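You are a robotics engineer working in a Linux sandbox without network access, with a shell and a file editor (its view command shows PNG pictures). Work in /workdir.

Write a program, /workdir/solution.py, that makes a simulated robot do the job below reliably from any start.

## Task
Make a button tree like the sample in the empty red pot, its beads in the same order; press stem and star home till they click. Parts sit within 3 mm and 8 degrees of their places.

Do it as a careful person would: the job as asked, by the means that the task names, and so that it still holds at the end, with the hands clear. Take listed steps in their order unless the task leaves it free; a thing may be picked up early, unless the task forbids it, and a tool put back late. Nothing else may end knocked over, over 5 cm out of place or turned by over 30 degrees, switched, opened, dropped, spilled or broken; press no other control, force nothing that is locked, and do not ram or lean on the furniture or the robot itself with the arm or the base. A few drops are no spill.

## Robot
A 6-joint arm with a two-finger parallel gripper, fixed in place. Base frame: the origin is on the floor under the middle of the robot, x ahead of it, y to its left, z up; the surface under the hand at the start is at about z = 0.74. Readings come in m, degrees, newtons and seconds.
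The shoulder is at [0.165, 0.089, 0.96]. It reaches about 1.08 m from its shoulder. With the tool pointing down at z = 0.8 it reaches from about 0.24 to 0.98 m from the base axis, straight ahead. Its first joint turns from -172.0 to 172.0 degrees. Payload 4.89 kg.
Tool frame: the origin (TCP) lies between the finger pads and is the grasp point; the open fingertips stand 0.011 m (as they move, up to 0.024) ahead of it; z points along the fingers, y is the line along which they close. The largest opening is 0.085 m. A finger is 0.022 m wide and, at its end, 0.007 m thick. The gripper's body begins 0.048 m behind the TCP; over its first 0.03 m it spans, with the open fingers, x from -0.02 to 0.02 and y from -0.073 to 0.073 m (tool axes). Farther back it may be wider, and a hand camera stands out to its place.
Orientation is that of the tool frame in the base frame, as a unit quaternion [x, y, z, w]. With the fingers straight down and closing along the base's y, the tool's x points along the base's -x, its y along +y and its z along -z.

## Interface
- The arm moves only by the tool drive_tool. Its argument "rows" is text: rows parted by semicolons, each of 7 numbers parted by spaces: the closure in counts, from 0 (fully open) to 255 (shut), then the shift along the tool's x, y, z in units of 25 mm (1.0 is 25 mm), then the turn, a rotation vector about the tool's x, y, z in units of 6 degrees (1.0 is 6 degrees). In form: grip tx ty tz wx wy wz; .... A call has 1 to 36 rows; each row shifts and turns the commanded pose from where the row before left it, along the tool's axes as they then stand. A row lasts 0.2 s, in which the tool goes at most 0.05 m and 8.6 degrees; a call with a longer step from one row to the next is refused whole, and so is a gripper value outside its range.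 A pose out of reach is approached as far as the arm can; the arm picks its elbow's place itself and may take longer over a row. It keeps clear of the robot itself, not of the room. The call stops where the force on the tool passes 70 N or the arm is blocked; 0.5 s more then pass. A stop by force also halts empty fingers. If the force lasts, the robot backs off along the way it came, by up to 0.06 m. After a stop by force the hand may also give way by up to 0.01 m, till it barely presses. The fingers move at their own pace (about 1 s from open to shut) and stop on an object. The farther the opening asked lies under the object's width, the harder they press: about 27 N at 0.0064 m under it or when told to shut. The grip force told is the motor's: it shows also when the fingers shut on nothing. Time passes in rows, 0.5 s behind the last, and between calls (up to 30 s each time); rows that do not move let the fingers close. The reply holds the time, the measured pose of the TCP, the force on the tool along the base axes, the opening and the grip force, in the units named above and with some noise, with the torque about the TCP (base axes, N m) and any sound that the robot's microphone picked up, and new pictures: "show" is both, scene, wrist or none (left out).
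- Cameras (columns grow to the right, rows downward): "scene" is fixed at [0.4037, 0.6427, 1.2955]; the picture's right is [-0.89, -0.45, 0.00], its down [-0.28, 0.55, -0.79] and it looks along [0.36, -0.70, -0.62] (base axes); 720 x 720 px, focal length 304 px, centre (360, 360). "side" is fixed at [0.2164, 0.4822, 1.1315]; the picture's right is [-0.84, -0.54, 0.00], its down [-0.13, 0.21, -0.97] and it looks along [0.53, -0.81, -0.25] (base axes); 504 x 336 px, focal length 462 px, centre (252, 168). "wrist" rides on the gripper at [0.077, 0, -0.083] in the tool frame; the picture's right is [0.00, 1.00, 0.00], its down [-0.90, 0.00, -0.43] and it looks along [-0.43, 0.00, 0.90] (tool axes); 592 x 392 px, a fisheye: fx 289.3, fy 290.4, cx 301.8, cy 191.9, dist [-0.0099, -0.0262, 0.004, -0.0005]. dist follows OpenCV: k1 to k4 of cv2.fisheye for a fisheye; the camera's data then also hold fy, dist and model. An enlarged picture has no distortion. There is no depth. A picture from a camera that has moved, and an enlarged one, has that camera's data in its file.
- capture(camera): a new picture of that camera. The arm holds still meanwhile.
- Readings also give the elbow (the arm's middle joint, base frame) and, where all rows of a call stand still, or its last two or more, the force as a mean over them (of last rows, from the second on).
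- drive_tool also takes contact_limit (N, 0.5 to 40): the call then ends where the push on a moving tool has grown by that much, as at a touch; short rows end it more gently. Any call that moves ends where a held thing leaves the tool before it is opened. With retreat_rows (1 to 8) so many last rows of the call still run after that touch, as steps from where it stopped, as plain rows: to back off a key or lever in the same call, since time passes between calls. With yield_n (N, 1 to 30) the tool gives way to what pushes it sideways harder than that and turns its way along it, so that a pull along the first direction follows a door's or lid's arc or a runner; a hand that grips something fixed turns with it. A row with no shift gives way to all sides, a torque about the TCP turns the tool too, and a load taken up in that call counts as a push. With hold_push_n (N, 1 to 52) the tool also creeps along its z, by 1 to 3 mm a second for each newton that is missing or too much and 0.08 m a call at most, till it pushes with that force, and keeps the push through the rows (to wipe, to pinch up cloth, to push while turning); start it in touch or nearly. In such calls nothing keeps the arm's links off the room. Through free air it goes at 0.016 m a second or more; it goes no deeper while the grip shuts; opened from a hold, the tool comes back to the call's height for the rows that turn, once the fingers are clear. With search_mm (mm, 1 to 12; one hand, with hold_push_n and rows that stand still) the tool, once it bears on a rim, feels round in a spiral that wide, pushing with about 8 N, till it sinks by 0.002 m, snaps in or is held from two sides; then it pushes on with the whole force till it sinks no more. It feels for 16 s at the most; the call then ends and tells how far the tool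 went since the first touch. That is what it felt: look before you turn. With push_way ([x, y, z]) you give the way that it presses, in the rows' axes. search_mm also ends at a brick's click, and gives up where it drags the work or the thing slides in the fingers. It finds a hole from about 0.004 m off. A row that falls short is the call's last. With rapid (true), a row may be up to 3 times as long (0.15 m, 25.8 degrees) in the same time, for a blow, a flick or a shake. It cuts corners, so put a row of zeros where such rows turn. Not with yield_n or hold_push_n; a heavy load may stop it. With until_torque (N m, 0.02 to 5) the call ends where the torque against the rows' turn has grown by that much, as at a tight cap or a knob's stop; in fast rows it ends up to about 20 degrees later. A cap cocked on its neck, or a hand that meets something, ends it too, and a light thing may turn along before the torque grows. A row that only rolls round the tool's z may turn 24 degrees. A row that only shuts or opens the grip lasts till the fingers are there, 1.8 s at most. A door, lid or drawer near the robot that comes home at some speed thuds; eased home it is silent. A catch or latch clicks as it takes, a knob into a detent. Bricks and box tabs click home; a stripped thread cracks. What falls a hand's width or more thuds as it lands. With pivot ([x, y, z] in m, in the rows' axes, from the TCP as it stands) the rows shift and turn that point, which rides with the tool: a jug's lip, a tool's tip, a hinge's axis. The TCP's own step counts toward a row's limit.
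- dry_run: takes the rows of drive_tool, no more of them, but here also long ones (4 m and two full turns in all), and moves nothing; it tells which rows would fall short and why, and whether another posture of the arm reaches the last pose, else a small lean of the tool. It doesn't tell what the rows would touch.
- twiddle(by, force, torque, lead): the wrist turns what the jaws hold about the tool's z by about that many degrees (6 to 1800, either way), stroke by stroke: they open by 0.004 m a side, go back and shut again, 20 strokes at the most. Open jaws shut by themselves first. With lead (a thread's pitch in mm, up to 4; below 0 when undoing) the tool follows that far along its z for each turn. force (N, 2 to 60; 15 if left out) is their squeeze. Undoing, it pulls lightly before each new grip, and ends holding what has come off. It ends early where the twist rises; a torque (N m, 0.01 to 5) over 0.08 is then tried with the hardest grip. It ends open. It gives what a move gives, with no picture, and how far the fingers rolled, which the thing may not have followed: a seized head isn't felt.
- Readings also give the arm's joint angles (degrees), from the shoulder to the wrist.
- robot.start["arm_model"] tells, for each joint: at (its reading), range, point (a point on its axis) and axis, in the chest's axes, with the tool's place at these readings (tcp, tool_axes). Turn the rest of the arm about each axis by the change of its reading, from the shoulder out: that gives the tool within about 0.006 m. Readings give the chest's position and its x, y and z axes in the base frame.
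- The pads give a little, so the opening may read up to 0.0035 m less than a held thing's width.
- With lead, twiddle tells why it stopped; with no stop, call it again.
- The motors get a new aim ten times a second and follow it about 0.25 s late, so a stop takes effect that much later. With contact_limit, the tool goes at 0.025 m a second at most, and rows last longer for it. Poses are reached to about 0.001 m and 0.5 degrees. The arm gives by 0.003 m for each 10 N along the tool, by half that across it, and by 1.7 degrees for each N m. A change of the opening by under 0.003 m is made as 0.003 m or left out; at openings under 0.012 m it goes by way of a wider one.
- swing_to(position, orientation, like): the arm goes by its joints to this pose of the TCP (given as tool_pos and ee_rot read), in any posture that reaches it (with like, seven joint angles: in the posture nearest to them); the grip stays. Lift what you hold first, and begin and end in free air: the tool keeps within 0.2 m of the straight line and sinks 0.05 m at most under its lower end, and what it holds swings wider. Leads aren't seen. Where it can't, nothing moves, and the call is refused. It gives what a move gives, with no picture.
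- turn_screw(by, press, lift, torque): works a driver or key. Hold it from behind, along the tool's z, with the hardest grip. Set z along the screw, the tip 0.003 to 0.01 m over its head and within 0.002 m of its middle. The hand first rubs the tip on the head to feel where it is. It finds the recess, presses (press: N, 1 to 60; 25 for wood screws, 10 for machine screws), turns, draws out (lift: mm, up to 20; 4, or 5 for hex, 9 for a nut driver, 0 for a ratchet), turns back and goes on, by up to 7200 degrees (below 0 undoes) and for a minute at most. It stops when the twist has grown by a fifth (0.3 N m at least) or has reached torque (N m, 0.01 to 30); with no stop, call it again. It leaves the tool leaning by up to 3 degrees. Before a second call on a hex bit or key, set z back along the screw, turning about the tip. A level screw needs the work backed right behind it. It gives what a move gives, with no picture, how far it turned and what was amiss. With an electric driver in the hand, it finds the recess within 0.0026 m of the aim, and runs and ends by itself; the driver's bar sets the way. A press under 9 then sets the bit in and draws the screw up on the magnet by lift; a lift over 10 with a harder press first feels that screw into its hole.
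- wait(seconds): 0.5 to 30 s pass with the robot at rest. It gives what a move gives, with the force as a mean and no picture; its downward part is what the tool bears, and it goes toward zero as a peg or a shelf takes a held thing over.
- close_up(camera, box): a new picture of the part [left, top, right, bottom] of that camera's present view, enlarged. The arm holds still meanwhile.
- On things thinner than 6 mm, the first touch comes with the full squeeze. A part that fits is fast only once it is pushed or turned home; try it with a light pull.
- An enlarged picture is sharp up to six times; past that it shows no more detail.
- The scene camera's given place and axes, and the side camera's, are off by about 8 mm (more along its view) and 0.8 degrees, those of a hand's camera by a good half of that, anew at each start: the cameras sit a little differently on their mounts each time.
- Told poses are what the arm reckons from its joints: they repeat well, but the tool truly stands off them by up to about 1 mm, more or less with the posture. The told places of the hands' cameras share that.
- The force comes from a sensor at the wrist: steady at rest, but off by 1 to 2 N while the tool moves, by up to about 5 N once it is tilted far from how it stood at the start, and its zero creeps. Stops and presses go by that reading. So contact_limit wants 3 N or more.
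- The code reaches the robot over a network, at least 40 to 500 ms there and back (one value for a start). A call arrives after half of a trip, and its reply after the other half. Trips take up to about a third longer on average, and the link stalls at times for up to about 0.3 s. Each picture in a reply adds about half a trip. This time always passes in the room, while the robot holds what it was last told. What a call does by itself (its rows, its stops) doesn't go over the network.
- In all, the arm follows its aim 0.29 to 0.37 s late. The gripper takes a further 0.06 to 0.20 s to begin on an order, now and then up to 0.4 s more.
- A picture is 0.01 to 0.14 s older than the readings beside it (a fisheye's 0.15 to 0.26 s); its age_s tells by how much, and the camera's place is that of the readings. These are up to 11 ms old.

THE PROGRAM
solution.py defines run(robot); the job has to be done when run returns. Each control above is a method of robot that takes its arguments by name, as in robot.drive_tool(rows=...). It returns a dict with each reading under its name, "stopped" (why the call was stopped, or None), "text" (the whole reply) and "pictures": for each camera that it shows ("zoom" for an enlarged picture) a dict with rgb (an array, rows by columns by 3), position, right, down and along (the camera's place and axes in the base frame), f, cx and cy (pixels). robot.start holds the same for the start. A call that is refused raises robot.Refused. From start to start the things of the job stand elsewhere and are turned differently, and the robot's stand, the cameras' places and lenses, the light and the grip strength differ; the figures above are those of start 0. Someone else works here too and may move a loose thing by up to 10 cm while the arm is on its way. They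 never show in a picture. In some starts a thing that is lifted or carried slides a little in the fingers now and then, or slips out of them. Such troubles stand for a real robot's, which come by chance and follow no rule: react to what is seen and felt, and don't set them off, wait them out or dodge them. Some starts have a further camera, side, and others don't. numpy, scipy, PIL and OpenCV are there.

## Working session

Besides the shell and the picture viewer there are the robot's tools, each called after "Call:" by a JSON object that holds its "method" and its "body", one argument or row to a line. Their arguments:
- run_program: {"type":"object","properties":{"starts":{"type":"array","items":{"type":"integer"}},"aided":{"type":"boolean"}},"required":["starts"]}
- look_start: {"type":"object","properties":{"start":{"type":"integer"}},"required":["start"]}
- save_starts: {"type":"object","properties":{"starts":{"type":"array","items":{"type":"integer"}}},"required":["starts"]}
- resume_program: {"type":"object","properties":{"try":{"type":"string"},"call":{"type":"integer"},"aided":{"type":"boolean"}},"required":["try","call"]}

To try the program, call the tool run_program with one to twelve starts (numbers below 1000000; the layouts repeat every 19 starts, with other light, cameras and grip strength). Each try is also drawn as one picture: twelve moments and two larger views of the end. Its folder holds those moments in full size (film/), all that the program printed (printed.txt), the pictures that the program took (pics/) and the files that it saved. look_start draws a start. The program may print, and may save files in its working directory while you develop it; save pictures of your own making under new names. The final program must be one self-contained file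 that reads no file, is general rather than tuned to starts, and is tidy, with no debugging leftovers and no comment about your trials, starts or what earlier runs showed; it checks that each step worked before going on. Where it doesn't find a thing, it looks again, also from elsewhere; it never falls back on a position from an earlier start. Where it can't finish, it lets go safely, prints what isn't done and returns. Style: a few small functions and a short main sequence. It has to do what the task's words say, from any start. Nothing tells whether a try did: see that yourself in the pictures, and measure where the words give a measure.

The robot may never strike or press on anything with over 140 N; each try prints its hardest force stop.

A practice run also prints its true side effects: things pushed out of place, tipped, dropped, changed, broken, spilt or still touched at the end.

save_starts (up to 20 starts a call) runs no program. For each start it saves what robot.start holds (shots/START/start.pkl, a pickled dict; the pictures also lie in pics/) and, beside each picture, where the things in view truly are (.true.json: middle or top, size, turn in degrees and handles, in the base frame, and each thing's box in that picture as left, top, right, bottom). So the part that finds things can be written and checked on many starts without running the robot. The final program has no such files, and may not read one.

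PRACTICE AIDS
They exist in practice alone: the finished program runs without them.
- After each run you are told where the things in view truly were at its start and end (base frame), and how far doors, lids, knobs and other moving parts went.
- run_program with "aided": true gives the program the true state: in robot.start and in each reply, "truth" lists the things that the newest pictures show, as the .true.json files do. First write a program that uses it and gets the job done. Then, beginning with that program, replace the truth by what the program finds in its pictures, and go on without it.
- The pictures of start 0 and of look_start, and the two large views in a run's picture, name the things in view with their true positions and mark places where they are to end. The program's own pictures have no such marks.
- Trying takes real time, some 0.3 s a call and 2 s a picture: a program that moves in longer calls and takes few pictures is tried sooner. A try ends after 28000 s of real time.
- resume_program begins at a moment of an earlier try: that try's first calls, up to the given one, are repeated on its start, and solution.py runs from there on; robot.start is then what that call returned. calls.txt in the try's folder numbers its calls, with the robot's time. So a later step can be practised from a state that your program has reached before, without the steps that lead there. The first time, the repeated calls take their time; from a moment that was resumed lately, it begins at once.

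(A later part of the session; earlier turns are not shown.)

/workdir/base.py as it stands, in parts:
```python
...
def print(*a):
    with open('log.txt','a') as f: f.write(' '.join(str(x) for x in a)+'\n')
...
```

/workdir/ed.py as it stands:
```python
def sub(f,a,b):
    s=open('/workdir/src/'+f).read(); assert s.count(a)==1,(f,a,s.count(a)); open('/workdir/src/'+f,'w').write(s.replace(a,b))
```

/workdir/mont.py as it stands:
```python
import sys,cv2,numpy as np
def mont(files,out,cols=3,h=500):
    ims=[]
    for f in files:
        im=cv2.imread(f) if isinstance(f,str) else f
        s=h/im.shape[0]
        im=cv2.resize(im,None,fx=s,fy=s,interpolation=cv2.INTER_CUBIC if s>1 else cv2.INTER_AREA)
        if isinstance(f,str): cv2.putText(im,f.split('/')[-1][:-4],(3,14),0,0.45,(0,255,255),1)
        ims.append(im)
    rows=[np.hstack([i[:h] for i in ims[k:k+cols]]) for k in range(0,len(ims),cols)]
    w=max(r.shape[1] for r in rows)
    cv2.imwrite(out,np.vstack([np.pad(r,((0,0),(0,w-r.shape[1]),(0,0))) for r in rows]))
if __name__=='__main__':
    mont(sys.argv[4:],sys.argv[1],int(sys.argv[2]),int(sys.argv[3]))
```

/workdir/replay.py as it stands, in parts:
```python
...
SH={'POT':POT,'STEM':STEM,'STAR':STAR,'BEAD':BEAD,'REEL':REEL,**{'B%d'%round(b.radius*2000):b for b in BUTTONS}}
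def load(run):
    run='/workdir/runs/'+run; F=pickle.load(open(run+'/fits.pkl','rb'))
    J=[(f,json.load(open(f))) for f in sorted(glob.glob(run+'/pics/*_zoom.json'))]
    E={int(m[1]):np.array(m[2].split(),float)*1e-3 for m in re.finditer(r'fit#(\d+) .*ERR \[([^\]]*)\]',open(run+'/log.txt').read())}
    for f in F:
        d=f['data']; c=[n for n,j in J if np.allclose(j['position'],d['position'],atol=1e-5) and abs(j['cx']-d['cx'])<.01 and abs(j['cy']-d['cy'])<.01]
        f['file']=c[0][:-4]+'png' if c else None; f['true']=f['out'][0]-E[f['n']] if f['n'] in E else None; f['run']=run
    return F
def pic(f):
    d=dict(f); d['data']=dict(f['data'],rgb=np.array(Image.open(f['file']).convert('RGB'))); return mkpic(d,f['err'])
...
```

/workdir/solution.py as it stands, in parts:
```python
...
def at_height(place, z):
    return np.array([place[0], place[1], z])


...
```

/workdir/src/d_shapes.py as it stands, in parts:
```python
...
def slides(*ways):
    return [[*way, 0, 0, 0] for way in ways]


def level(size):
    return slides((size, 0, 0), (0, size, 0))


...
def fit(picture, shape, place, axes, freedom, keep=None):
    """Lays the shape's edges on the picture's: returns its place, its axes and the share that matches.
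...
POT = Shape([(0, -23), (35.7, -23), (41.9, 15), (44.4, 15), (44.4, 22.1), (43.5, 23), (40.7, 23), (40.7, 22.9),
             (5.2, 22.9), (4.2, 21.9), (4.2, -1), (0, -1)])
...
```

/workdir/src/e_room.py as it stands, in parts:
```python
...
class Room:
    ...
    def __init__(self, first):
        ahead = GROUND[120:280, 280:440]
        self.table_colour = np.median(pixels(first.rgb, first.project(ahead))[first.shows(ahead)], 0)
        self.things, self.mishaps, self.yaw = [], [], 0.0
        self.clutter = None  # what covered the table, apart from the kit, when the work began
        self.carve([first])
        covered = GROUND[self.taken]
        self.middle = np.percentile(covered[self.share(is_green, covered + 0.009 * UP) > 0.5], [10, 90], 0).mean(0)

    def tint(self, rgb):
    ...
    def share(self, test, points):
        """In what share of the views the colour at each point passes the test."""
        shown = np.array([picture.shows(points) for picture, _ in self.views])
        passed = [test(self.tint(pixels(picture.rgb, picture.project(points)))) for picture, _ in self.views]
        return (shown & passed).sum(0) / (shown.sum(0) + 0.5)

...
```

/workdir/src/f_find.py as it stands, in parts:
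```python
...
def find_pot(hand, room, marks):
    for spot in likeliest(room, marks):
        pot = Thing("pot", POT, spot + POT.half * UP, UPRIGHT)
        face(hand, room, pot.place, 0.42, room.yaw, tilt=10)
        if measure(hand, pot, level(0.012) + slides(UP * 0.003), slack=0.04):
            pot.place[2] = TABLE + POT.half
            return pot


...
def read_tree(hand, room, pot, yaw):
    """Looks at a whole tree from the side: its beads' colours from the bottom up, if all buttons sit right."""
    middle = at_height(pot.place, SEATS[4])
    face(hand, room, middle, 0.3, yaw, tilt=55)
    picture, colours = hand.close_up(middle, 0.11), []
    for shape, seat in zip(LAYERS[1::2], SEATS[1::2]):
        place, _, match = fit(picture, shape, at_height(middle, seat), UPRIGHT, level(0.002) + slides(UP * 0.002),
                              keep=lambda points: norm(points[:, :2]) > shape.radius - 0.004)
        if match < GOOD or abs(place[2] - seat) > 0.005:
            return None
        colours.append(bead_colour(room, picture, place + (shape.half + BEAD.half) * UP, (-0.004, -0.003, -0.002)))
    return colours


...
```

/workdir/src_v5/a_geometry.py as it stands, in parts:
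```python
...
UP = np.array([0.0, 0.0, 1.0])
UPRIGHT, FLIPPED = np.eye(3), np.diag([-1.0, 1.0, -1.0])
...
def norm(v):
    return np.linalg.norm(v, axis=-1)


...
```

Call:
{"method": "run_program", "body": {
  "starts": [212,213,214,215,216,217,218,219,220,221,222,223],
  "aided": true
}}

```text
start 212: the program ran to its end; ended at 771 s after 318 calls; force stops 0; side effects: none; picture: runs/035_start212/film.png
truly, at the start (base frame, m): empty tree pot middle [0.439, -0.058, 0.763], turned 116.0 degrees; trunk reel middle [0.862, -0.042, 0.753], turned -17.0 degrees; largest tree button middle [0.81, -0.352, 0.745], turned -46.0 degrees; barrel bead middle [0.739, -0.247, 0.748], turned 100.0 degrees; large tree button middle [0.681, -0.135, 0.745], turned -29.0 degrees; barrel bead middle [0.524, -0.415, 0.748], turned 72.0 degrees; medium tree button middle [0.865, -0.117, 0.745], turned -30.0 degrees; barrel bead middle [0.635, -0.203, 0.748], turned -125.0 degrees; small tree button middle [0.561, -0.366, 0.744], turned 77.0 degrees; barrel bead middle [0.533, -0.105, 0.748], turned 50.0 degrees; smallest tree button middle [0.69, -0.447, 0.744], turned 35.0 degrees; barrel bead middle [0.611, -0.073, 0.748], turned 64.0 degrees; tree stem middle [0.687, -0.324, 0.839], turned -64.0 degrees; tree star middle [0.64, -0.347, 0.786], turned -64.0 degrees; large turntable middle [0.61, 0.118, 0.757], turned -65.0 degrees; long spacer middle [0.55, 0.247, 0.762], turned -90.0 degrees
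truly, at the end (base frame, m): empty tree pot middle [0.439, -0.058, 0.763], turned 116.0 degrees; trunk reel middle [0.439, -0.058, 0.799], turned -21.0 degrees; largest tree button middle [0.44, -0.059, 0.816], turned -46.0 degrees; barrel bead middle [0.44, -0.058, 0.829], turned 100.0 degrees; large tree button middle [0.44, -0.058, 0.841], turned -29.0 degrees; barrel bead middle [0.44, -0.058, 0.853], turned 56.0 degrees; medium tree button middle [0.44, -0.058, 0.866], turned -30.0 degrees; barrel bead middle [0.44, -0.058, 0.878], turned -119.0 degrees; small tree button middle [0.44, -0.058, 0.891], turned 79.0 degrees; barrel bead middle [0.439, -0.058, 0.903], turned 31.0 degrees; smallest tree button middle [0.439, -0.058, 0.916], turned 153.0 degrees; barrel bead middle [0.44, -0.058, 0.928], turned 62.0 degrees; tree stem middle [0.44, -0.058, 0.855], turned -66.0 degrees; tree star middle [0.44, -0.058, 0.958], turned 0.0 degrees
The tree is done.

start 213: the program ran to its end; ended at 854 s after 322 calls; force stops 0; side effects: none; picture: runs/035_start213/film.png
truly, at the start (base frame, m): empty tree pot middle [0.634, -0.036, 0.763], turned -30.0 degrees; trunk reel middle [0.795, -0.175, 0.753], turned 132.0 degrees; largest tree button middle [0.4, -0.123, 0.745], turned -119.0 degrees; barrel bead middle [0.64, 0.054, 0.748], turned 76.0 degrees; large tree button middle [0.493, 0.045, 0.745], turned 34.0 degrees; barrel bead middle [0.693, -0.128, 0.748], turned 80.0 degrees; medium tree button middle [0.772, -0.006, 0.745], turned 94.0 degrees; barrel bead middle [0.51, -0.044, 0.748], turned 152.0 degrees; small tree button middle [0.726, -0.189, 0.744], turned -58.0 degrees; barrel bead middle [0.832, 0.022, 0.748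], turned 22.0 degrees; smallest tree button middle [0.888, -0.352, 0.744], turned 24.0 degrees; barrel bead middle [0.846, 0.096, 0.748], turned -7.0 degrees; tree stem middle [0.732, -0.26, 0.839], turned -78.0 degrees; tree star middle [0.681, -0.27, 0.786], turned -78.0 degrees; stem holder middle [0.706, -0.265, 0.757], turned -78.0 degrees
truly, at the end (base frame, m): empty tree pot middle [0.634, -0.036, 0.763], turned -30.0 degrees; trunk reel middle [0.635, -0.036, 0.799], turned 136.0 degrees; largest tree button middle [0.635, -0.036, 0.816], turned -113.0 degrees; barrel bead middle [0.634, -0.036, 0.829], turned 23.0 degrees; large tree button middle [0.634, -0.036, 0.841], turned 36.0 degrees; barrel bead middle [0.635, -0.036, 0.853], turned 83.0 degrees; medium tree button middle [0.634, -0.036, 0.866], turned 104.0 degrees; barrel bead middle [0.634, -0.036, 0.878], turned 154.0 degrees; small tree button middle [0.635, -0.036, 0.891], turned 1.0 degrees; barrel bead middle [0.635, -0.036, 0.903], turned 21.0 degrees; smallest tree button middle [0.635, -0.036, 0.916], turned 102.0 degrees; barrel bead middle [0.635, -0.037, 0.928], turned -4.0 degrees; tree stem middle [0.635, -0.036, 0.855], turned -46.0 degrees; tree star middle [0.635, -0.036, 0.958], turned 0.0 degrees
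The tree is done.

start 214: the program ran to its end; ended at 770 s after 343 calls; force stops 0; side effects: none; picture: runs/035_start214/film.png
truly, at the start (base frame, m): empty tree pot middle [0.804, -0.139, 0.763], turned -11.0 degrees; trunk reel middle [0.602, -0.156, 0.753], turned 129.0 degrees; largest tree button middle [0.46, -0.359, 0.745], turned 19.0 degrees; barrel bead middle [0.527, -0.102, 0.748], turned -7.0 degrees; large tree button middle [0.56, -0.322, 0.745], turned -170.0 degrees; barrel bead middle [0.647, -0.533, 0.748], turned -120.0 degrees; medium tree button middle [0.71, -0.27, 0.745], turned -125.0 degrees; barrel bead middle [0.796, -0.323, 0.748], turned -36.0 degrees; small tree button middle [0.369, -0.343, 0.744], turned -71.0 degrees; barrel bead middle [0.514, -0.198, 0.748], turned -52.0 degrees; smallest tree button middle [0.69, -0.483, 0.744], turned -92.0 degrees; barrel bead middle [0.63, -0.322, 0.748], turned -132.0 degrees; tree stem middle [0.816, -0.445, 0.839], turned -107.0 degrees; tree star middle [0.766, -0.429, 0.786], turned -107.0 degrees; large turntable middle [0.61, 0.018, 0.757], turned -65.0 degrees; long spacer middle [0.55, 0.147, 0.762], turned -90.0 degrees
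truly, at the end (base frame, m): empty tree pot middle [0.804, -0.139, 0.763], turned -11.0 degrees; trunk reel middle [0.804, -0.139, 0.799], turned 120.0 degrees; largest tree button middle [0.804, -0.139, 0.816], turned 22.0 degrees; barrel bead middle [0.805, -0.139, 0.829], turned 0.0 degrees; large tree button middle [0.804, -0.139, 0.841], turned -172.0 degrees; barrel bead middle [0.804, -0.139, 0.853], turned -70.0 degrees; medium tree button middle [0.805, -0.139, 0.866], turned -127.0 degrees; barrel bead middle [0.804, -0.139, 0.878], turned -40.0 degrees; small tree button middle [0.804, -0.139, 0.891], turned -59.0 degrees; barrel bead middle [0.805, -0.139, 0.903], turned -42.0 degrees; smallest tree button middle [0.804, -0.139, 0.916], turned -92.0 degrees; barrel bead middle [0.804, -0.139, 0.928], turned -123.0 degrees; tree stem middle [0.804, -0.139, 0.855], turned -107.0 degrees; tree star middle [0.804, -0.139, 0.958], turned 180.0 degrees; long spacer middle [0.55, 0.147, 0.762], turned -90.0 degrees; large turntable middle [0.61, 0.018, 0.757], turned -65.0 degrees
Once more: the button is not where it was.
The tree is done.

start 215: the program ran to its end; ended at 826 s after 341 calls; force stops 0; side effects: none; picture: runs/035_start215/film.png
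truly, at the start (base frame, m): empty tree pot middle [0.691, -0.168, 0.763], turned 13.0 degrees; trunk reel middle [0.501, -0.257, 0.753], turned -16.0 degrees; largest tree button middle [0.373, -0.396, 0.745], turned 164.0 degrees; barrel bead middle [0.814, -0.103, 0.748], turned -10.0 degrees; large tree button middle [0.771, -0.284, 0.745], turned 177.0 degrees; barrel bead middle [0.67, -0.056, 0.748], turned -147.0 degrees; medium tree button middle [0.847, -0.335, 0.745], turned -152.0 degrees; barrel bead middle [0.554, -0.079, 0.748], turned 149.0 degrees; small tree button middle [0.627, -0.294, 0.744], turned 65.0 degrees; barrel bead middle [0.524, -0.176, 0.748], turned 10.0 degrees; smallest tree button middle [0.444, -0.255, 0.744], turned 151.0 degrees; barrel bead middle [0.614, -0.348, 0.748], turned 68.0 degrees; tree stem middle [0.704, -0.449, 0.839], turned -111.0 degrees; tree star middle [0.656, -0.43, 0.786], turned -111.0 degrees; long spacer middle [0.55, 0.197, 0.762], turned -90.0 degrees; large turntable middle [0.61, 0.068, 0.757], turned -65.0 degrees
truly, at the end (base frame, m): empty tree pot middle [0.691, -0.168, 0.763], turned 13.0 degrees; trunk reel middle [0.691, -0.168, 0.799], turned -21.0 degrees; largest tree button middle [0.692, -0.169, 0.816], turned 163.0 degrees; barrel bead middle [0.691, -0.169, 0.829], turned 20.0 degrees; large tree button middle [0.691, -0.169, 0.841], turned 173.0 degrees; barrel bead middle [0.691, -0.169, 0.853], turned -144.0 degrees; medium tree button middle [0.692, -0.168, 0.866], turned -153.0 degrees; barrel bead middle [0.691, -0.168, 0.878], turned 148.0 degrees; small tree button middle [0.691, -0.169, 0.891], turned 23.0 degrees; barrel bead middle [0.692, -0.169, 0.903], turned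 -19.0 degrees; smallest tree button middle [0.692, -0.169, 0.916], turned 149.0 degrees; barrel bead middle [0.692, -0.168, 0.928], turned 78.0 degrees; tree stem middle [0.692, -0.169, 0.855], turned -62.0 degrees; tree star middle [0.692, -0.168, 0.958], turned 180.0 degrees
Once more: the bead is not where it was.
The tree is done.

start 216: the program ran to its end; ended at 718 s after 316 calls; force stops 0; side effects: none; picture: runs/035_start216/film.png
truly, at the start (base frame, m): empty tree pot middle [0.801, -0.179, 0.763], turned -87.0 degrees; trunk reel middle [0.904, -0.092, 0.753], turned -116.0 degrees; largest tree button middle [0.816, -0.313, 0.745], turned 6.0 degrees; barrel bead middle [0.748, -0.017, 0.748], turned -111.0 degrees; large tree button middle [0.658, -0.222, 0.745], turned -179.0 degrees; barrel bead middle [0.576, -0.12, 0.748], turned 43.0 degrees; medium tree button middle [0.544, -0.306, 0.745], turned 86.0 degrees; barrel bead middle [0.732, -0.098, 0.748], turned 147.0 degrees; small tree button middle [0.939, -0.245, 0.744], turned 2.0 degrees; barrel bead middle [0.873, -0.041, 0.748], turned 79.0 degrees; smallest tree button middle [0.799, -0.056, 0.744], turned 89.0 degrees; barrel bead middle [0.881, -0.181, 0.748], turned -80.0 degrees; tree stem middle [0.762, -0.424, 0.839], turned -116.0 degrees; tree star middle [0.716, -0.4, 0.786], turned -116.0 degrees
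truly, at the end (base frame, m): empty tree pot middle [0.801, -0.179, 0.763], turned -87.0 degrees; trunk reel middle [0.801, -0.18, 0.799], turned -127.0 degrees; largest tree button middle [0.8, -0.179, 0.816], turned 8.0 degrees; barrel bead middle [0.801, -0.179, 0.829], turned -129.0 degrees; large tree button middle [0.8, -0.179, 0.841], turned -179.0 degrees; barrel bead middle [0.801, -0.179, 0.853], turned 35.0 degrees; medium tree button middle [0.801, -0.179, 0.866], turned 85.0 degrees; barrel bead middle [0.801, -0.179, 0.878], turned 145.0 degrees; small tree button middle [0.801, -0.179, 0.891], turned -39.0 degrees; barrel bead middle [0.801, -0.179, 0.903], turned 89.0 degrees; smallest tree button middle [0.801, -0.179, 0.916], turned 80.0 degrees; barrel bead middle [0.801, -0.179, 0.928], turned -120.0 degrees; tree stem middle [0.801, -0.179, 0.855], turned -47.0 degrees; tree star middle [0.801, -0.179, 0.958], turned 180.0 degrees
The tree is done.

start 217: the program ran to its end; ended at 794 s after 320 calls; force stops 0; side effects: none; picture: runs/035_start217/film.png
truly, at the start (base frame, m): empty tree pot middle [0.831, -0.002, 0.763], turned -127.0 degrees; trunk reel middle [0.699, -0.049, 0.753], turned 177.0 degrees; largest tree button middle [0.432, -0.216, 0.745], turned 166.0 degrees; barrel bead middle [0.593, 0.011, 0.748], turned -174.0 degrees; large tree button middle [0.564, -0.192, 0.745], turned -43.0 degrees; barrel bead middle [0.554, 0.059, 0.748], turned -104.0 degrees; medium tree button middle [0.564, -0.094, 0.745], turned 167.0 degrees; barrel bead middle [0.649, -0.131, 0.748], turned 86.0 degrees; small tree button middle [0.903, -0.34, 0.744], turned -92.0 degrees; barrel bead middle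 [0.646, -0.084, 0.748], turned -12.0 degrees; smallest tree button middle [0.67, -0.302, 0.744], turned -128.0 degrees; barrel bead middle [0.68, 0.078, 0.748], turned 39.0 degrees; tree stem middle [0.846, -0.174, 0.839], turned -108.0 degrees; tree star middle [0.796, -0.157, 0.786], turned -108.0 degrees
truly, at the end (base frame, m): empty tree pot middle [0.831, -0.002, 0.763], turned -127.0 degrees; trunk reel middle [0.831, -0.002, 0.799], turned 176.0 degrees; largest tree button middle [0.831, -0.002, 0.816], turned 166.0 degrees; barrel bead middle [0.831, -0.002, 0.829], turned 168.0 degrees; large tree button middle [0.831, -0.002, 0.841], turned -42.0 degrees; barrel bead middle [0.831, -0.002, 0.853], turned -88.0 degrees; medium tree button middle [0.831, -0.002, 0.866], turned 168.0 degrees; barrel bead middle [0.831, -0.002, 0.878], turned 134.0 degrees; small tree button middle [0.831, -0.002, 0.891], turned -13.0 degrees; barrel bead middle [0.831, -0.002, 0.903], turned -13.0 degrees; smallest tree button middle [0.831, -0.002, 0.916], turned -68.0 degrees; barrel bead middle [0.831, -0.002, 0.928], turned 60.0 degrees; tree stem middle [0.831, -0.002, 0.855], turned -109.0 degrees; tree star middle [0.831, -0.002, 0.958], turned -180.0 degrees
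The tree is done.

start 218: the program ran to its end; ended at 792 s after 339 calls; force stops 0; side effects: none; picture: runs/035_start218/film.png
truly, at the start (base frame, m): empty tree pot middle [0.483, -0.135, 0.763], turned -106.0 degrees; trunk reel middle [0.871, -0.032, 0.753], turned -85.0 degrees; largest tree button middle [0.733, -0.192, 0.745], turned 161.0 degrees; barrel bead middle [0.557, -0.274, 0.748], turned -44.0 degrees; large tree button middle [0.646, -0.37, 0.745], turned -18.0 degrees; barrel bead middle [0.855, -0.095, 0.748], turned 33.0 degrees; medium tree button middle [0.619, -0.118, 0.745], turned -43.0 degrees; barrel bead middle [0.912, -0.364, 0.748], turned 46.0 degrees; small tree button middle [0.773, -0.08, 0.744], turned 156.0 degrees; barrel bead middle [0.809, -0.166, 0.748], turned 162.0 degrees; smallest tree button middle [0.605, -0.298, 0.744], turned 1.0 degrees; barrel bead middle [0.573, -0.445, 0.748], turned -71.0 degrees; tree stem middle [0.822, -0.477, 0.839], turned -91.0 degrees; tree star middle [0.77, -0.476, 0.786], turned -91.0 degrees; large turntable middle [0.66, 0.068, 0.757], turned -65.0 degrees; long spacer middle [0.6, 0.197, 0.762], turned -90.0 degrees
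truly, at the end (base frame, m): empty tree pot middle [0.483, -0.135, 0.763], turned -106.0 degrees; trunk reel middle [0.483, -0.135, 0.799], turned -103.0 degrees; largest tree button middle [0.483, -0.135, 0.816], turned 157.0 degrees; barrel bead middle [0.483, -0.135, 0.829], turned -12.0 degrees; large tree button middle [0.483, -0.135, 0.841], turned -21.0 degrees; barrel bead middle [0.483, -0.135, 0.853], turned 37.0 degrees; medium tree button middle [0.483, -0.136, 0.866], turned -23.0 degrees; barrel bead middle [0.484, -0.135, 0.878], turned 22.0 degrees; small tree button middle [0.484, -0.135, 0.891], turned 157.0 degrees; barrel bead middle [0.484, -0.136, 0.903], turned 161.0 degrees; smallest tree button middle [0.484, -0.136, 0.916], turned 0.0 degrees; barrel bead middle [0.484, -0.136, 0.928], turned -71.0 degrees; tree stem middle [0.483, -0.135, 0.855], turned -20.0 degrees; tree star middle [0.484, -0.136, 0.958], turned 0.0 degrees
Once more: the bead is not where it was.
The tree is done.

start 219: the program ran to its end; ended at 1033 s after 440 calls; force stops 0; side effects: none; picture: runs/035_start219/film.png
truly, at the start (base frame, m): empty tree pot middle [0.839, -0.208, 0.763], turned 5.0 degrees; trunk reel middle [0.807, -0.079, 0.753], turned -35.0 degrees; largest tree button middle [0.737, -0.278, 0.745], turned -107.0 degrees; barrel bead middle [0.521, -0.147, 0.748], turned 155.0 degrees; large tree button middle [0.622, -0.273, 0.745], turned 73.0 degrees; barrel bead middle [0.76, -0.011, 0.748], turned -108.0 degrees; medium tree button middle [0.659, -0.045, 0.745], turned -172.0 degrees; barrel bead middle [0.675, -0.121, 0.748], turned 152.0 degrees; small tree button middle [0.596, -0.389, 0.744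], turned 158.0 degrees; barrel bead middle [0.564, -0.205, 0.748], turned -58.0 degrees; smallest tree button middle [0.962, -0.409, 0.744], turned -96.0 degrees; barrel bead middle [0.965, -0.108, 0.748], turned -44.0 degrees; tree stem middle [0.749, -0.4, 0.839], turned -86.0 degrees; tree star middle [0.698, -0.403, 0.786], turned -86.0 degrees; large turntable middle [0.71, 0.118, 0.757], turned -65.0 degrees; long spacer middle [0.65, 0.247, 0.762], turned -90.0 degrees
truly, at the end (base frame, m): empty tree pot middle [0.839, -0.208, 0.763], turned 5.0 degrees; trunk reel middle [0.84, -0.208, 0.799], turned -48.0 degrees; largest tree button middle [0.839, -0.207, 0.816], turned -108.0 degrees; barrel bead middle [0.84, -0.207, 0.829], turned 161.0 degrees; large tree button middle [0.84, -0.208, 0.841], turned 72.0 degrees; barrel bead middle [0.839, -0.208, 0.853], turned -81.0 degrees; medium tree button middle [0.839, -0.208, 0.866], turned -173.0 degrees; barrel bead middle [0.839, -0.207, 0.878], turned 159.0 degrees; small tree button middle [0.84, -0.208, 0.891], turned 159.0 degrees; barrel bead middle [0.839, -0.207, 0.903], turned 70.0 degrees; smallest tree button middle [0.839, -0.208, 0.916], turned -58.0 degrees; barrel bead middle [0.839, -0.208, 0.928], turned -54.0 degrees; tree stem middle [0.839, -0.208, 0.855], turned -37.0 degrees; tree star middle [0.839, -0.208, 0.958], turned 0.0 degrees
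Once more: the bead slipped out.
Once more: the bead slipped out.
Once more: the bead has to be taken anew.
Once more: the bead is not where it was.
The tree is done.

start 220: the program ran to its end; ended at 785 s after 318 calls; force stops 0; side effects: none; picture: runs/035_start220/film.png
truly, at the start (base frame, m): empty tree pot middle [0.641, -0.039, 0.763], turned 135.0 degrees; trunk reel middle [0.754, -0.196, 0.753], turned -61.0 degrees; largest tree button middle [0.543, -0.227, 0.745], turned -175.0 degrees; barrel bead middle [0.665, 0.097, 0.748], turned -160.0 degrees; large tree button middle [0.424, -0.254, 0.745], turned 179.0 degrees; barrel bead middle [0.785, 0.001, 0.748], turned -51.0 degrees; medium tree button middle [0.77, 0.071, 0.745], turned -132.0 degrees; barrel bead middle [0.437, -0.001, 0.748], turned -164.0 degrees; small tree button middle [0.557, -0.315, 0.744], turned -24.0 degrees; barrel bead middle [0.771, -0.073, 0.748], turned 5.0 degrees; smallest tree button middle [0.834, -0.179, 0.744], turned -131.0 degrees; barrel bead middle [0.511, -0.012, 0.748], turned -146.0 degrees; tree stem middle [0.765, -0.279, 0.839], turned -101.0 degrees; tree star middle [0.714, -0.268, 0.786], turned -101.0 degrees; stem holder middle [0.74, -0.273, 0.757], turned -101.0 degrees
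truly, at the end (base frame, m): empty tree pot middle [0.641, -0.039, 0.763], turned 135.0 degrees; trunk reel middle [0.641, -0.039, 0.799], turned -88.0 degrees; largest tree button middle [0.641, -0.039, 0.816], turned -173.0 degrees; barrel bead middle [0.641, -0.039, 0.829], turned 170.0 degrees; large tree button middle [0.641, -0.039, 0.841], turned 179.0 degrees; barrel bead middle [0.641, -0.039, 0.853], turned -36.0 degrees; medium tree button middle [0.641, -0.039, 0.866], turned -129.0 degrees; barrel bead middle [0.641, -0.039, 0.878], turned -158.0 degrees; small tree button middle [0.641, -0.04, 0.891], turned 18.0 degrees; barrel bead middle [0.641, -0.04, 0.903], turned -3.0 degrees; smallest tree button middle [0.641, -0.039, 0.916], turned -131.0 degrees; barrel bead middle [0.641, -0.039, 0.928], turned -143.0 degrees; tree stem middle [0.641, -0.039, 0.855], turned -49.0 degrees; tree star middle [0.641, -0.04, 0.958], turned -180.0 degrees
The tree is done.

start 221: the program ran to its end; ended at 749 s after 320 calls; force stops 0; side effects: none; picture: runs/035_start221/film.png
truly, at the start (base frame, m): empty tree pot middle [0.732, -0.177, 0.763], turned 98.0 degrees; trunk reel middle [0.835, -0.229, 0.753], turned -13.0 degrees; largest tree button middle [0.776, -0.002, 0.745], turned -57.0 degrees; barrel bead middle [0.642, -0.168, 0.748], turned -140.0 degrees; large tree button middle [0.404, -0.267, 0.745], turned -82.0 degrees; barrel bead middle [0.53, -0.138, 0.748], turned 35.0 degrees; medium tree button middle [0.762, -0.415, 0.745], turned 174.0 degrees; barrel bead middle [0.703, -0.066, 0.748], turned -177.0 degrees; small tree button middle [0.529, -0.247, 0.744], turned -115.0 degrees; barrel bead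 middle [0.611, -0.247, 0.748], turned -25.0 degrees; smallest tree button middle [0.424, -0.389, 0.744], turned 1.0 degrees; barrel bead middle [0.576, -0.09, 0.748], turned -74.0 degrees; tree stem middle [0.753, -0.291, 0.839], turned -53.0 degrees; tree star middle [0.712, -0.322, 0.786], turned -53.0 degrees; large turntable middle [0.61, 0.118, 0.757], turned -65.0 degrees; long spacer middle [0.55, 0.247, 0.762], turned -90.0 degrees
truly, at the end (base frame, m): empty tree pot middle [0.732, -0.177, 0.763], turned 98.0 degrees; trunk reel middle [0.732, -0.177, 0.799], turned -53.0 degrees; largest tree button middle [0.732, -0.177, 0.816], turned -37.0 degrees; barrel bead middle [0.731, -0.177, 0.829], turned -159.0 degrees; large tree button middle [0.732, -0.177, 0.841], turned -82.0 degrees; barrel bead middle [0.732, -0.177, 0.853], turned 38.0 degrees; medium tree button middle [0.732, -0.177, 0.866], turned -100.0 degrees; barrel bead middle [0.732, -0.177, 0.878], turned 179.0 degrees; small tree button middle [0.732, -0.177, 0.891], turned -116.0 degrees; barrel bead middle [0.732, -0.177, 0.903], turned -22.0 degrees; smallest tree button middle [0.732, -0.177, 0.916], turned 1.0 degrees; barrel bead middle [0.732, -0.178, 0.928], turned -76.0 degrees; tree stem middle [0.732, -0.177, 0.855], turned -51.0 degrees; tree star middle [0.732, -0.177, 0.958], turned 0.0 degrees
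The tree is done.

start 222: the program ran to its end; ended at 819 s after 320 calls; force stops 0; side effects: none; picture: runs/035_start222/film.png
truly, at the start (base frame, m): empty tree pot middle [0.748, -0.157, 0.763], turned -4.0 degrees; trunk reel middle [0.881, 0.019, 0.753], turned -82.0 degrees; largest tree button middle [0.652, -0.448, 0.745], turned -107.0 degrees; barrel bead middle [0.549, -0.22, 0.748], turned 43.0 degrees; large tree button middle [0.526, -0.38, 0.745], turned -73.0 degrees; barrel bead middle [0.792, -0.39, 0.748], turned 70.0 degrees; medium tree button middle [0.82, -0.045, 0.745], turned -173.0 degrees; barrel bead middle [0.831, -0.196, 0.748], turned 167.0 degrees; small tree button middle [0.568, -0.137, 0.744], turned -70.0 degrees; barrel bead middle [0.696, -0.272, 0.748], turned -87.0 degrees; smallest tree button middle [0.754, -0.032, 0.744], turned 57.0 degrees; barrel bead middle [0.64, -0.165, 0.748], turned -169.0 degrees; tree stem middle [0.831, -0.29, 0.839], turned -104.0 degrees; tree star middle [0.781, -0.278, 0.786], turned -104.0 degrees
truly, at the end (base frame, m): empty tree pot middle [0.748, -0.157, 0.763], turned -4.0 degrees; trunk reel middle [0.748, -0.158, 0.799], turned -95.0 degrees; largest tree button middle [0.747, -0.157, 0.816], turned -38.0 degrees; barrel bead middle [0.747, -0.158, 0.829], turned 32.0 degrees; large tree button middle [0.747, -0.158, 0.841], turned -70.0 degrees; barrel bead middle [0.747, -0.158, 0.853], turned 140.0 degrees; medium tree button middle [0.747, -0.158, 0.866], turned -173.0 degrees; barrel bead middle [0.748, -0.158, 0.878], turned 80.0 degrees; small tree button middle [0.747, -0.158, 0.891], turned -70.0 degrees; barrel bead middle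 [0.748, -0.158, 0.903], turned -85.0 degrees; smallest tree button middle [0.748, -0.158, 0.916], turned 59.0 degrees; barrel bead middle [0.748, -0.158, 0.928], turned -148.0 degrees; tree stem middle [0.748, -0.158, 0.855], turned -104.0 degrees; tree star middle [0.748, -0.158, 0.958], turned 180.0 degrees
The tree is done.

start 223: the program ran to its end; ended at 772 s after 339 calls; force stops 0; side effects: none; picture: runs/035_start223/film.png
truly, at the start (base frame, m): empty tree pot middle [0.621, -0.094, 0.763], turned 84.0 degrees; trunk reel middle [0.77, -0.247, 0.753], turned 84.0 degrees; largest tree button middle [0.839, -0.031, 0.745], turned -24.0 degrees; barrel bead middle [0.709, -0.06, 0.748], turned 95.0 degrees; large tree button middle [0.732, -0.121, 0.745], turned -78.0 degrees; barrel bead middle [0.598, -0.314, 0.748], turned -69.0 degrees; medium tree button middle [0.506, -0.122, 0.745], turned 59.0 degrees; barrel bead middle [0.658, -0.257, 0.748], turned 170.0 degrees; small tree button middle [0.503, -0.363, 0.744], turned 139.0 degrees; barrel bead middle [0.767, -0.323, 0.748], turned -12.0 degrees; smallest tree button middle [0.565, -0.387, 0.744], turned -160.0 degrees; barrel bead middle [0.483, -0.305, 0.748], turned -27.0 degrees; tree stem middle [0.719, -0.38, 0.839], turned -84.0 degrees; tree star middle [0.668, -0.385, 0.786], turned -84.0 degrees; long spacer middle [0.55, 0.247, 0.762], turned -90.0 degrees; large turntable middle [0.61, 0.118, 0.757], turned -65.0 degrees
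truly, at the end (base frame, m): empty tree pot middle [0.621, -0.094, 0.763], turned 84.0 degrees; trunk reel middle [0.621, -0.094, 0.799], turned 84.0 degrees; largest tree button middle [0.62, -0.094, 0.816], turned -13.0 degrees; barrel bead middle [0.621, -0.094, 0.829], turned 112.0 degrees; large tree button middle [0.62, -0.094, 0.841], turned -88.0 degrees; barrel bead middle [0.62, -0.094, 0.853], turned -66.0 degrees; medium tree button middle [0.62, -0.094, 0.866], turned 59.0 degrees; barrel bead middle [0.62, -0.094, 0.878], turned 171.0 degrees; small tree button middle [0.62, -0.094, 0.891], turned 160.0 degrees; barrel bead middle [0.621, -0.095, 0.903], turned -21.0 degrees; smallest tree button middle [0.621, -0.094, 0.916], turned -160.0 degrees; barrel bead middle [0.621, -0.095, 0.928], turned -26.0 degrees; tree stem middle [0.621, -0.094, 0.855], turned -53.0 degrees; tree star middle [0.621, -0.094, 0.958], turned 0.0 degrees
Once more: the button is not where it was.
The tree is done.
```

```bash
cd /workdir; python3 near.py 035 | cut -c1-200 | grep -v thud; grep -n "!!!.*\(put_on\|pick\)\|lay_aside (\|makeshift\|look_round\|-> bead" runs/035_start219/log.txt | cut -c1-150
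```

```text
035_start213 234.0 ctx look_at_top go   None F [ 0.5 -0.2 -1. ] pose [ 0.6325 -0.0368  0.9516  0.1254  5.502 ] gap 0.0076
035_start219 748.2 ctx lay_aside go   None F [2.3 0.5 0.5] pose [   0.8477   -0.0682    0.7631 -149.9321  -55.3254] gap 0.016
035_start219 882.4 ctx look_at_top go   None F [0.8 1.8 0.5] pose [  0.8443  -0.1924   0.9195  70.0365 -49.5497] gap 0.0189
('add', 'B') 58 med 0.74 [(0.53, 'start222#94'), (0.6, 'start216#91'), (0.61, 'start222#103')]
('add', 'BEAD') 58 med 0.68 [(0.54, 'start213#110'), (0.58, 'start221#106'), (0.61, 'start217#106')]
('add', 'REEL') 12 med 0.76 [(0.71, 'start216#87'), (0.71, 'start220#88'), (0.73, 'start222#90')]
('add', 'STAR') 12 med 0.58 [(0.52, 'start222#139'), (0.53, 'start214#165'), (0.55, 'start223#156')]
('add', 'STEM') 12 med 0.58 [(0.49, 'start217#84'), (0.55, 'start219#86'), (0.56, 'start214#89')]
('calibrate', 'POT') 84 med 0.83 [(0.73, 'start221#7'), (0.74, 'start212#7'), (0.74, 'start215#7')]
('calibrate', 'STAR') 24 med 0.72 [(0.6, 'start223#13'), (0.62, 'start223#22'), (0.65, 'start220#13')]
('calibrate', 'STEM') 12 med 0.56 [(0.47, 'start214#17'), (0.51, 'start221#17'), (0.52, 'start217#17')]
('identify', '*') 150 med 0.72 [(0.28, 'start213#77'), (0.3, 'start214#77'), (0.31, 'start214#73')]
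('look_at_top', 'B') 60 med 0.77 [(0.68, 'start217#131'), (0.7, 'start220#131'), (0.71, 'start216#130')]
('look_at_top', 'BEAD') 60 med 0.71 [(0.6, 'start223#127'), (0.62, 'start213#112'), (0.63, 'start216#107')]
('look_at_top', 'POT') 12 med 0.71 [(0.6, 'start216#84'), (0.66, 'start218#83'), (0.67, 'start220#85')]
('look_at_top', 'REEL') 12 med 0.69 [(0.62, 'start217#90'), (0.66, 'start214#95'), (0.67, 'start213#94')]
('look_at_top', 'STAR') 12 med 0.65 [(0.58, 'start213#143'), (0.62, 'start222#141'), (0.63, 'start212#138')]
('look_at_top', 'STEM') 164 med 0.55 [(0.42, 'start217#134'), (0.43, 'start221#134'), (0.44, 'start217#138')]
('read_tree', 'B') 120 med 0.59 [(0.36, 'start217#83'), (0.39, 'start217#82'), (0.43, 'start223#82')]
('sits_on', 'B') 60 med 0.65 [(0.58, 'start217#132'), (0.59, 'start213#136'), (0.59, 'start216#131')]
('sits_on', 'BEAD') 60 med 0.53 [(0.48, 'start223#119'), (0.49, 'start217#100'), (0.49, 'start217#109')]
('sits_on', 'REEL') 12 med 0.74 [(0.7, 'start217#91'), (0.7, 'start222#93'), (0.71, 'start216#90')]
('sits_on', 'STAR') 12 med 0.65 [(0.55, 'start219#207'), (0.56, 'start214#170'), (0.59, 'start217#147')]
('sits_on', 'STEM') 12 med 0.57 [(0.47, 'start219#89'), (0.51, 'start222#89'), (0.52, 'start214#92')]
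('survey', 'POT') 24 med 0.77 [(0.36, 'start217#1'), (0.56, 'start216#1'), (0.58, 'start213#1')]
62: 100.8    -> bead [0.48 0.2  0.32] [0. 0. 1.]
68: 106.1    -> bead [0.34 0.32 0.33] [0. 0. 1.]
81: 115.9    -> bead [0.11 0.22 0.66] [0. 0. 1.]
123: 150.1    -> bead [0.72 0.26 0.02] [0. 0. 1.]
131: 154.6    -> bead [0.76 0.1  0.14] [0. 0. 1.]
268: 417.6 !!! put_on Failed: the bead slipped out
301: 458.4    -> bead [0.35 0.32 0.33] [0. 0. 1.]
395: 660.8 !!! put_on Failed: the bead slipped out
429: 701.3    -> bead [0.72 0.26 0.02] [-0.05  1.    0.  ]
431: 704.5 look_round [ 0.7802 -0.2013  0.7503] call 299
435: 720.5 makeshift_grasp ('bead', array([ 0.7802, -0.2013,  0.7503])) call 306
438: 734.1 lay_aside ('bead', array([ 0.7804, -0.201 ,  0.7503])) call 312
443: 752.3 !!! pick Failed: the bead has to be taken anew
476: 795.0    -> bead [0.72 0.26 0.02] [-0.49  0.87  0.  ]
480: 802.8 !!! pick Failed: the bead is not where it was
513: 843.4    -> bead [0.72 0.26 0.03] [-0.79  0.61  0.  ]
```

```bash
cd /workdir && grep "fit#\(1\|2\|79\|80\|81\|82\|83\) " runs/035_start217/log.txt | cut -c1-140; python3 mont.py /tmp/h.png 3 400 runs/035_start217/fit001.jpg runs/035_start217/fit082.jpg runs/035_start213/fit001.jpg runs/035_start213/fit077.jpg runs/035_start214/fit077.jpg runs/035_start214/fit073.jpg
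```

```text
  36.9   fit#1 POT m=0.36 at [ 0.9493 -0.1297  0.7644] moved [13.   3.7  1.4] ax [0. 0.] ERR [ 118.3 -127.7    1.4] tilt 0
  42.2   fit#2 POT m=0.77 at [0.8305 0.0031 0.7524] moved [ 12.7   3.5 -10.6] ax [0. 0.] ERR [ -0.5   5.1 -10.6] tilt 0
 175.8   fit#79 B58 m=0.55 at [ 0.9547 -0.1355  0.8175] moved [ 5.5 -5.8  1. ] ax [0. 0.] ERR [ 51.7 204.5  73.5] tilt 0
 175.8   fit#80 B50 m=0.50 at [ 0.9525 -0.1347  0.8433] moved [ 3.2 -5.   1.8] ax [0. 0.] ERR [ 49.5 205.3  99.3] tilt 0
 175.8   fit#81 B43 m=0.48 at [ 0.9523 -0.1348  0.8679] moved [ 3.1 -5.1  1.4] ax [0. 0.] ERR [ 49.3 205.2 123.9] tilt 0
 175.8   fit#82 B36 m=0.39 at [ 0.9511 -0.1339  0.8927] moved [ 1.9 -4.2  1.2] ax [0. 0.] ERR [ 48.1 206.1 148.7] tilt 0
 175.8   fit#83 B29 m=0.36 at [ 0.9494 -0.1331  0.9176] moved [ 0.1 -3.4  1.1] ax [0. 0.] ERR [ 46.4 206.9 173.6] tilt 0
```

View /tmp/h.png

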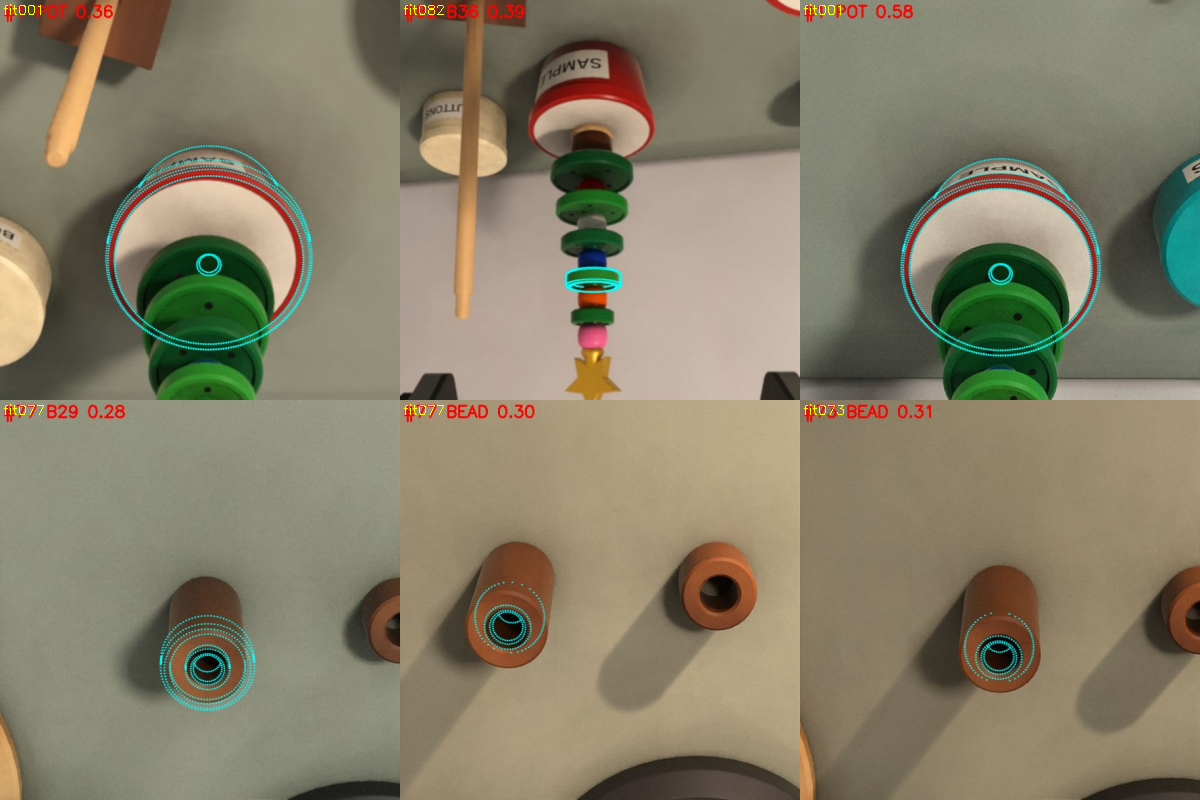

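```bash
cd /workdir && cat > /tmp/p1.py <<'E'
import sys; sys.path.insert(0,'/workdir')
from replay import *
import os
R=[]
for run in sorted(os.listdir('/workdir/runs')):
    if run[:3] not in('026','027','034','035') : continue
    F=load(run); err=F[-1]['err']
    for f in F[:2]:
        p=pic(f)
        R.append([err[2]*1e3,f['out'][2]]+[fit(p,POT,f['place'],UPRIGHT,level(0.012)+slides(UP*z))[2] for z in (0.006,0.009)])
R=np.array(R); print('err z sd',R[:,0].std(),R[:,0].min(),R[:,0].max())
print(np.percentile(R[:,1:],[0,2,5,10,50],0).round(2)); print(R[np.argsort(R[:,1:].min(1))[:8]].round(2))
E
python3 /tmp/p1.py
```

```text
err z sd 5.494433748027272 -14.687243870373145 11.737927220298397
[[0.36 0.47 0.55]
 [0.56 0.56 0.56]
 [0.57 0.58 0.57]
 [0.59 0.59 0.59]
 [0.72 0.72 0.72]]
[[-10.46   0.36   0.47   0.56]
 [ -1.72   0.56   0.56   0.55]
 [ -1.33   0.59   0.59   0.55]
 [ -2.34   0.56   0.58   0.57]
 [  3.4    0.56   0.61   0.61]
 [ -0.81   0.57   0.57   0.57]
 [  2.01   0.58   0.58   0.58]
 [  6.7    0.58   0.63   0.63]]
```

```bash
cd /workdir && cat > /tmp/p2.py <<'E'
import sys; sys.path.insert(0,'/workdir')
from replay import *
import os
R=[]
for run in sorted(os.listdir('/workdir/runs')):
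    if run[:3] not in('027','034','035') : continue
    F=load(run)
    for f in F:
        if re.match(r'B\d',f['shape']) and len(f['freedom'])==3 and np.isclose(f['freedom'][0][0],0.002) and f['file']:
            p=pic(f); sh=SH[f['shape']]
            o=fit(p,sh,f['place'],UPRIGHT,level(0.004)+slides(UP*0.002),lambda P:norm(P[:,:2])>sh.radius-0.004)
            R.append([f['out'][2],o[2],(f['out'][0][2]-f['place'][2])*1e3,(o[0][2]-f['place'][2])*1e3])
R=np.array(R); print(len(R)); print(np.percentile(R,[0,2,5,10,50,98,100],0).round(2))
E
python3 /tmp/p2.py
```

```text
325
[[ 0.36  0.44 -3.11 -2.96]
 [ 0.45  0.48 -2.33 -2.67]
 [ 0.48  0.51 -2.09 -2.39]
 [ 0.5   0.52 -1.79 -2.18]
 [ 0.59  0.6  -0.89 -1.24]
 [ 0.68  0.68  1.07  0.13]
 [ 0.69  0.69  1.77  0.41]]
```

```bash
cd /workdir && python3 - <<'E'
from ed import sub
sub('f_find.py','''level(0.012) + slides(UP * 0.003), slack=0.04)''','''level(0.012) + slides(UP * 0.009), slack=0.04)''')
sub('f_find.py','''at_height(middle, seat), UPRIGHT, level(0.002) + slides(UP * 0.002),''','''at_height(middle, seat), UPRIGHT, level(0.004) + slides(UP * 0.002),''')
sub('e_room.py','''        self.middle = np.percentile(covered[self.share(is_green, covered + 0.009 * UP) > 0.5], [10, 90], 0).mean(0)
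''','''        buttons = covered[self.share(is_green, covered + 0.009 * UP) > 0.5]
        self.middle = np.percentile(buttons if len(buttons) else covered, [10, 90], 0).mean(0)  # of the kit
''')
E
./mk.sh; awk 'length>120' solution.py; grep -n "open(\|pickle\|truth\|print(" solution.py; md5sum solution.py
```

```text
1378 solution.py
697:            print(f"Looking again: {trouble}.")
972:            print(f"Looking again: {trouble}.")
1300:            print(f"Once more: {trouble}.")
1362:        print(f"The hand stays where it is: {trouble}.")
1375:        print("The tree is done.")
1377:        print(f"The tree is not done, as {trouble}. {len(tree[1:])} of its {len(LAYERS) + 2} pieces are on.")
32eece83f04be27af414136eb4435bdd  solution.py
```

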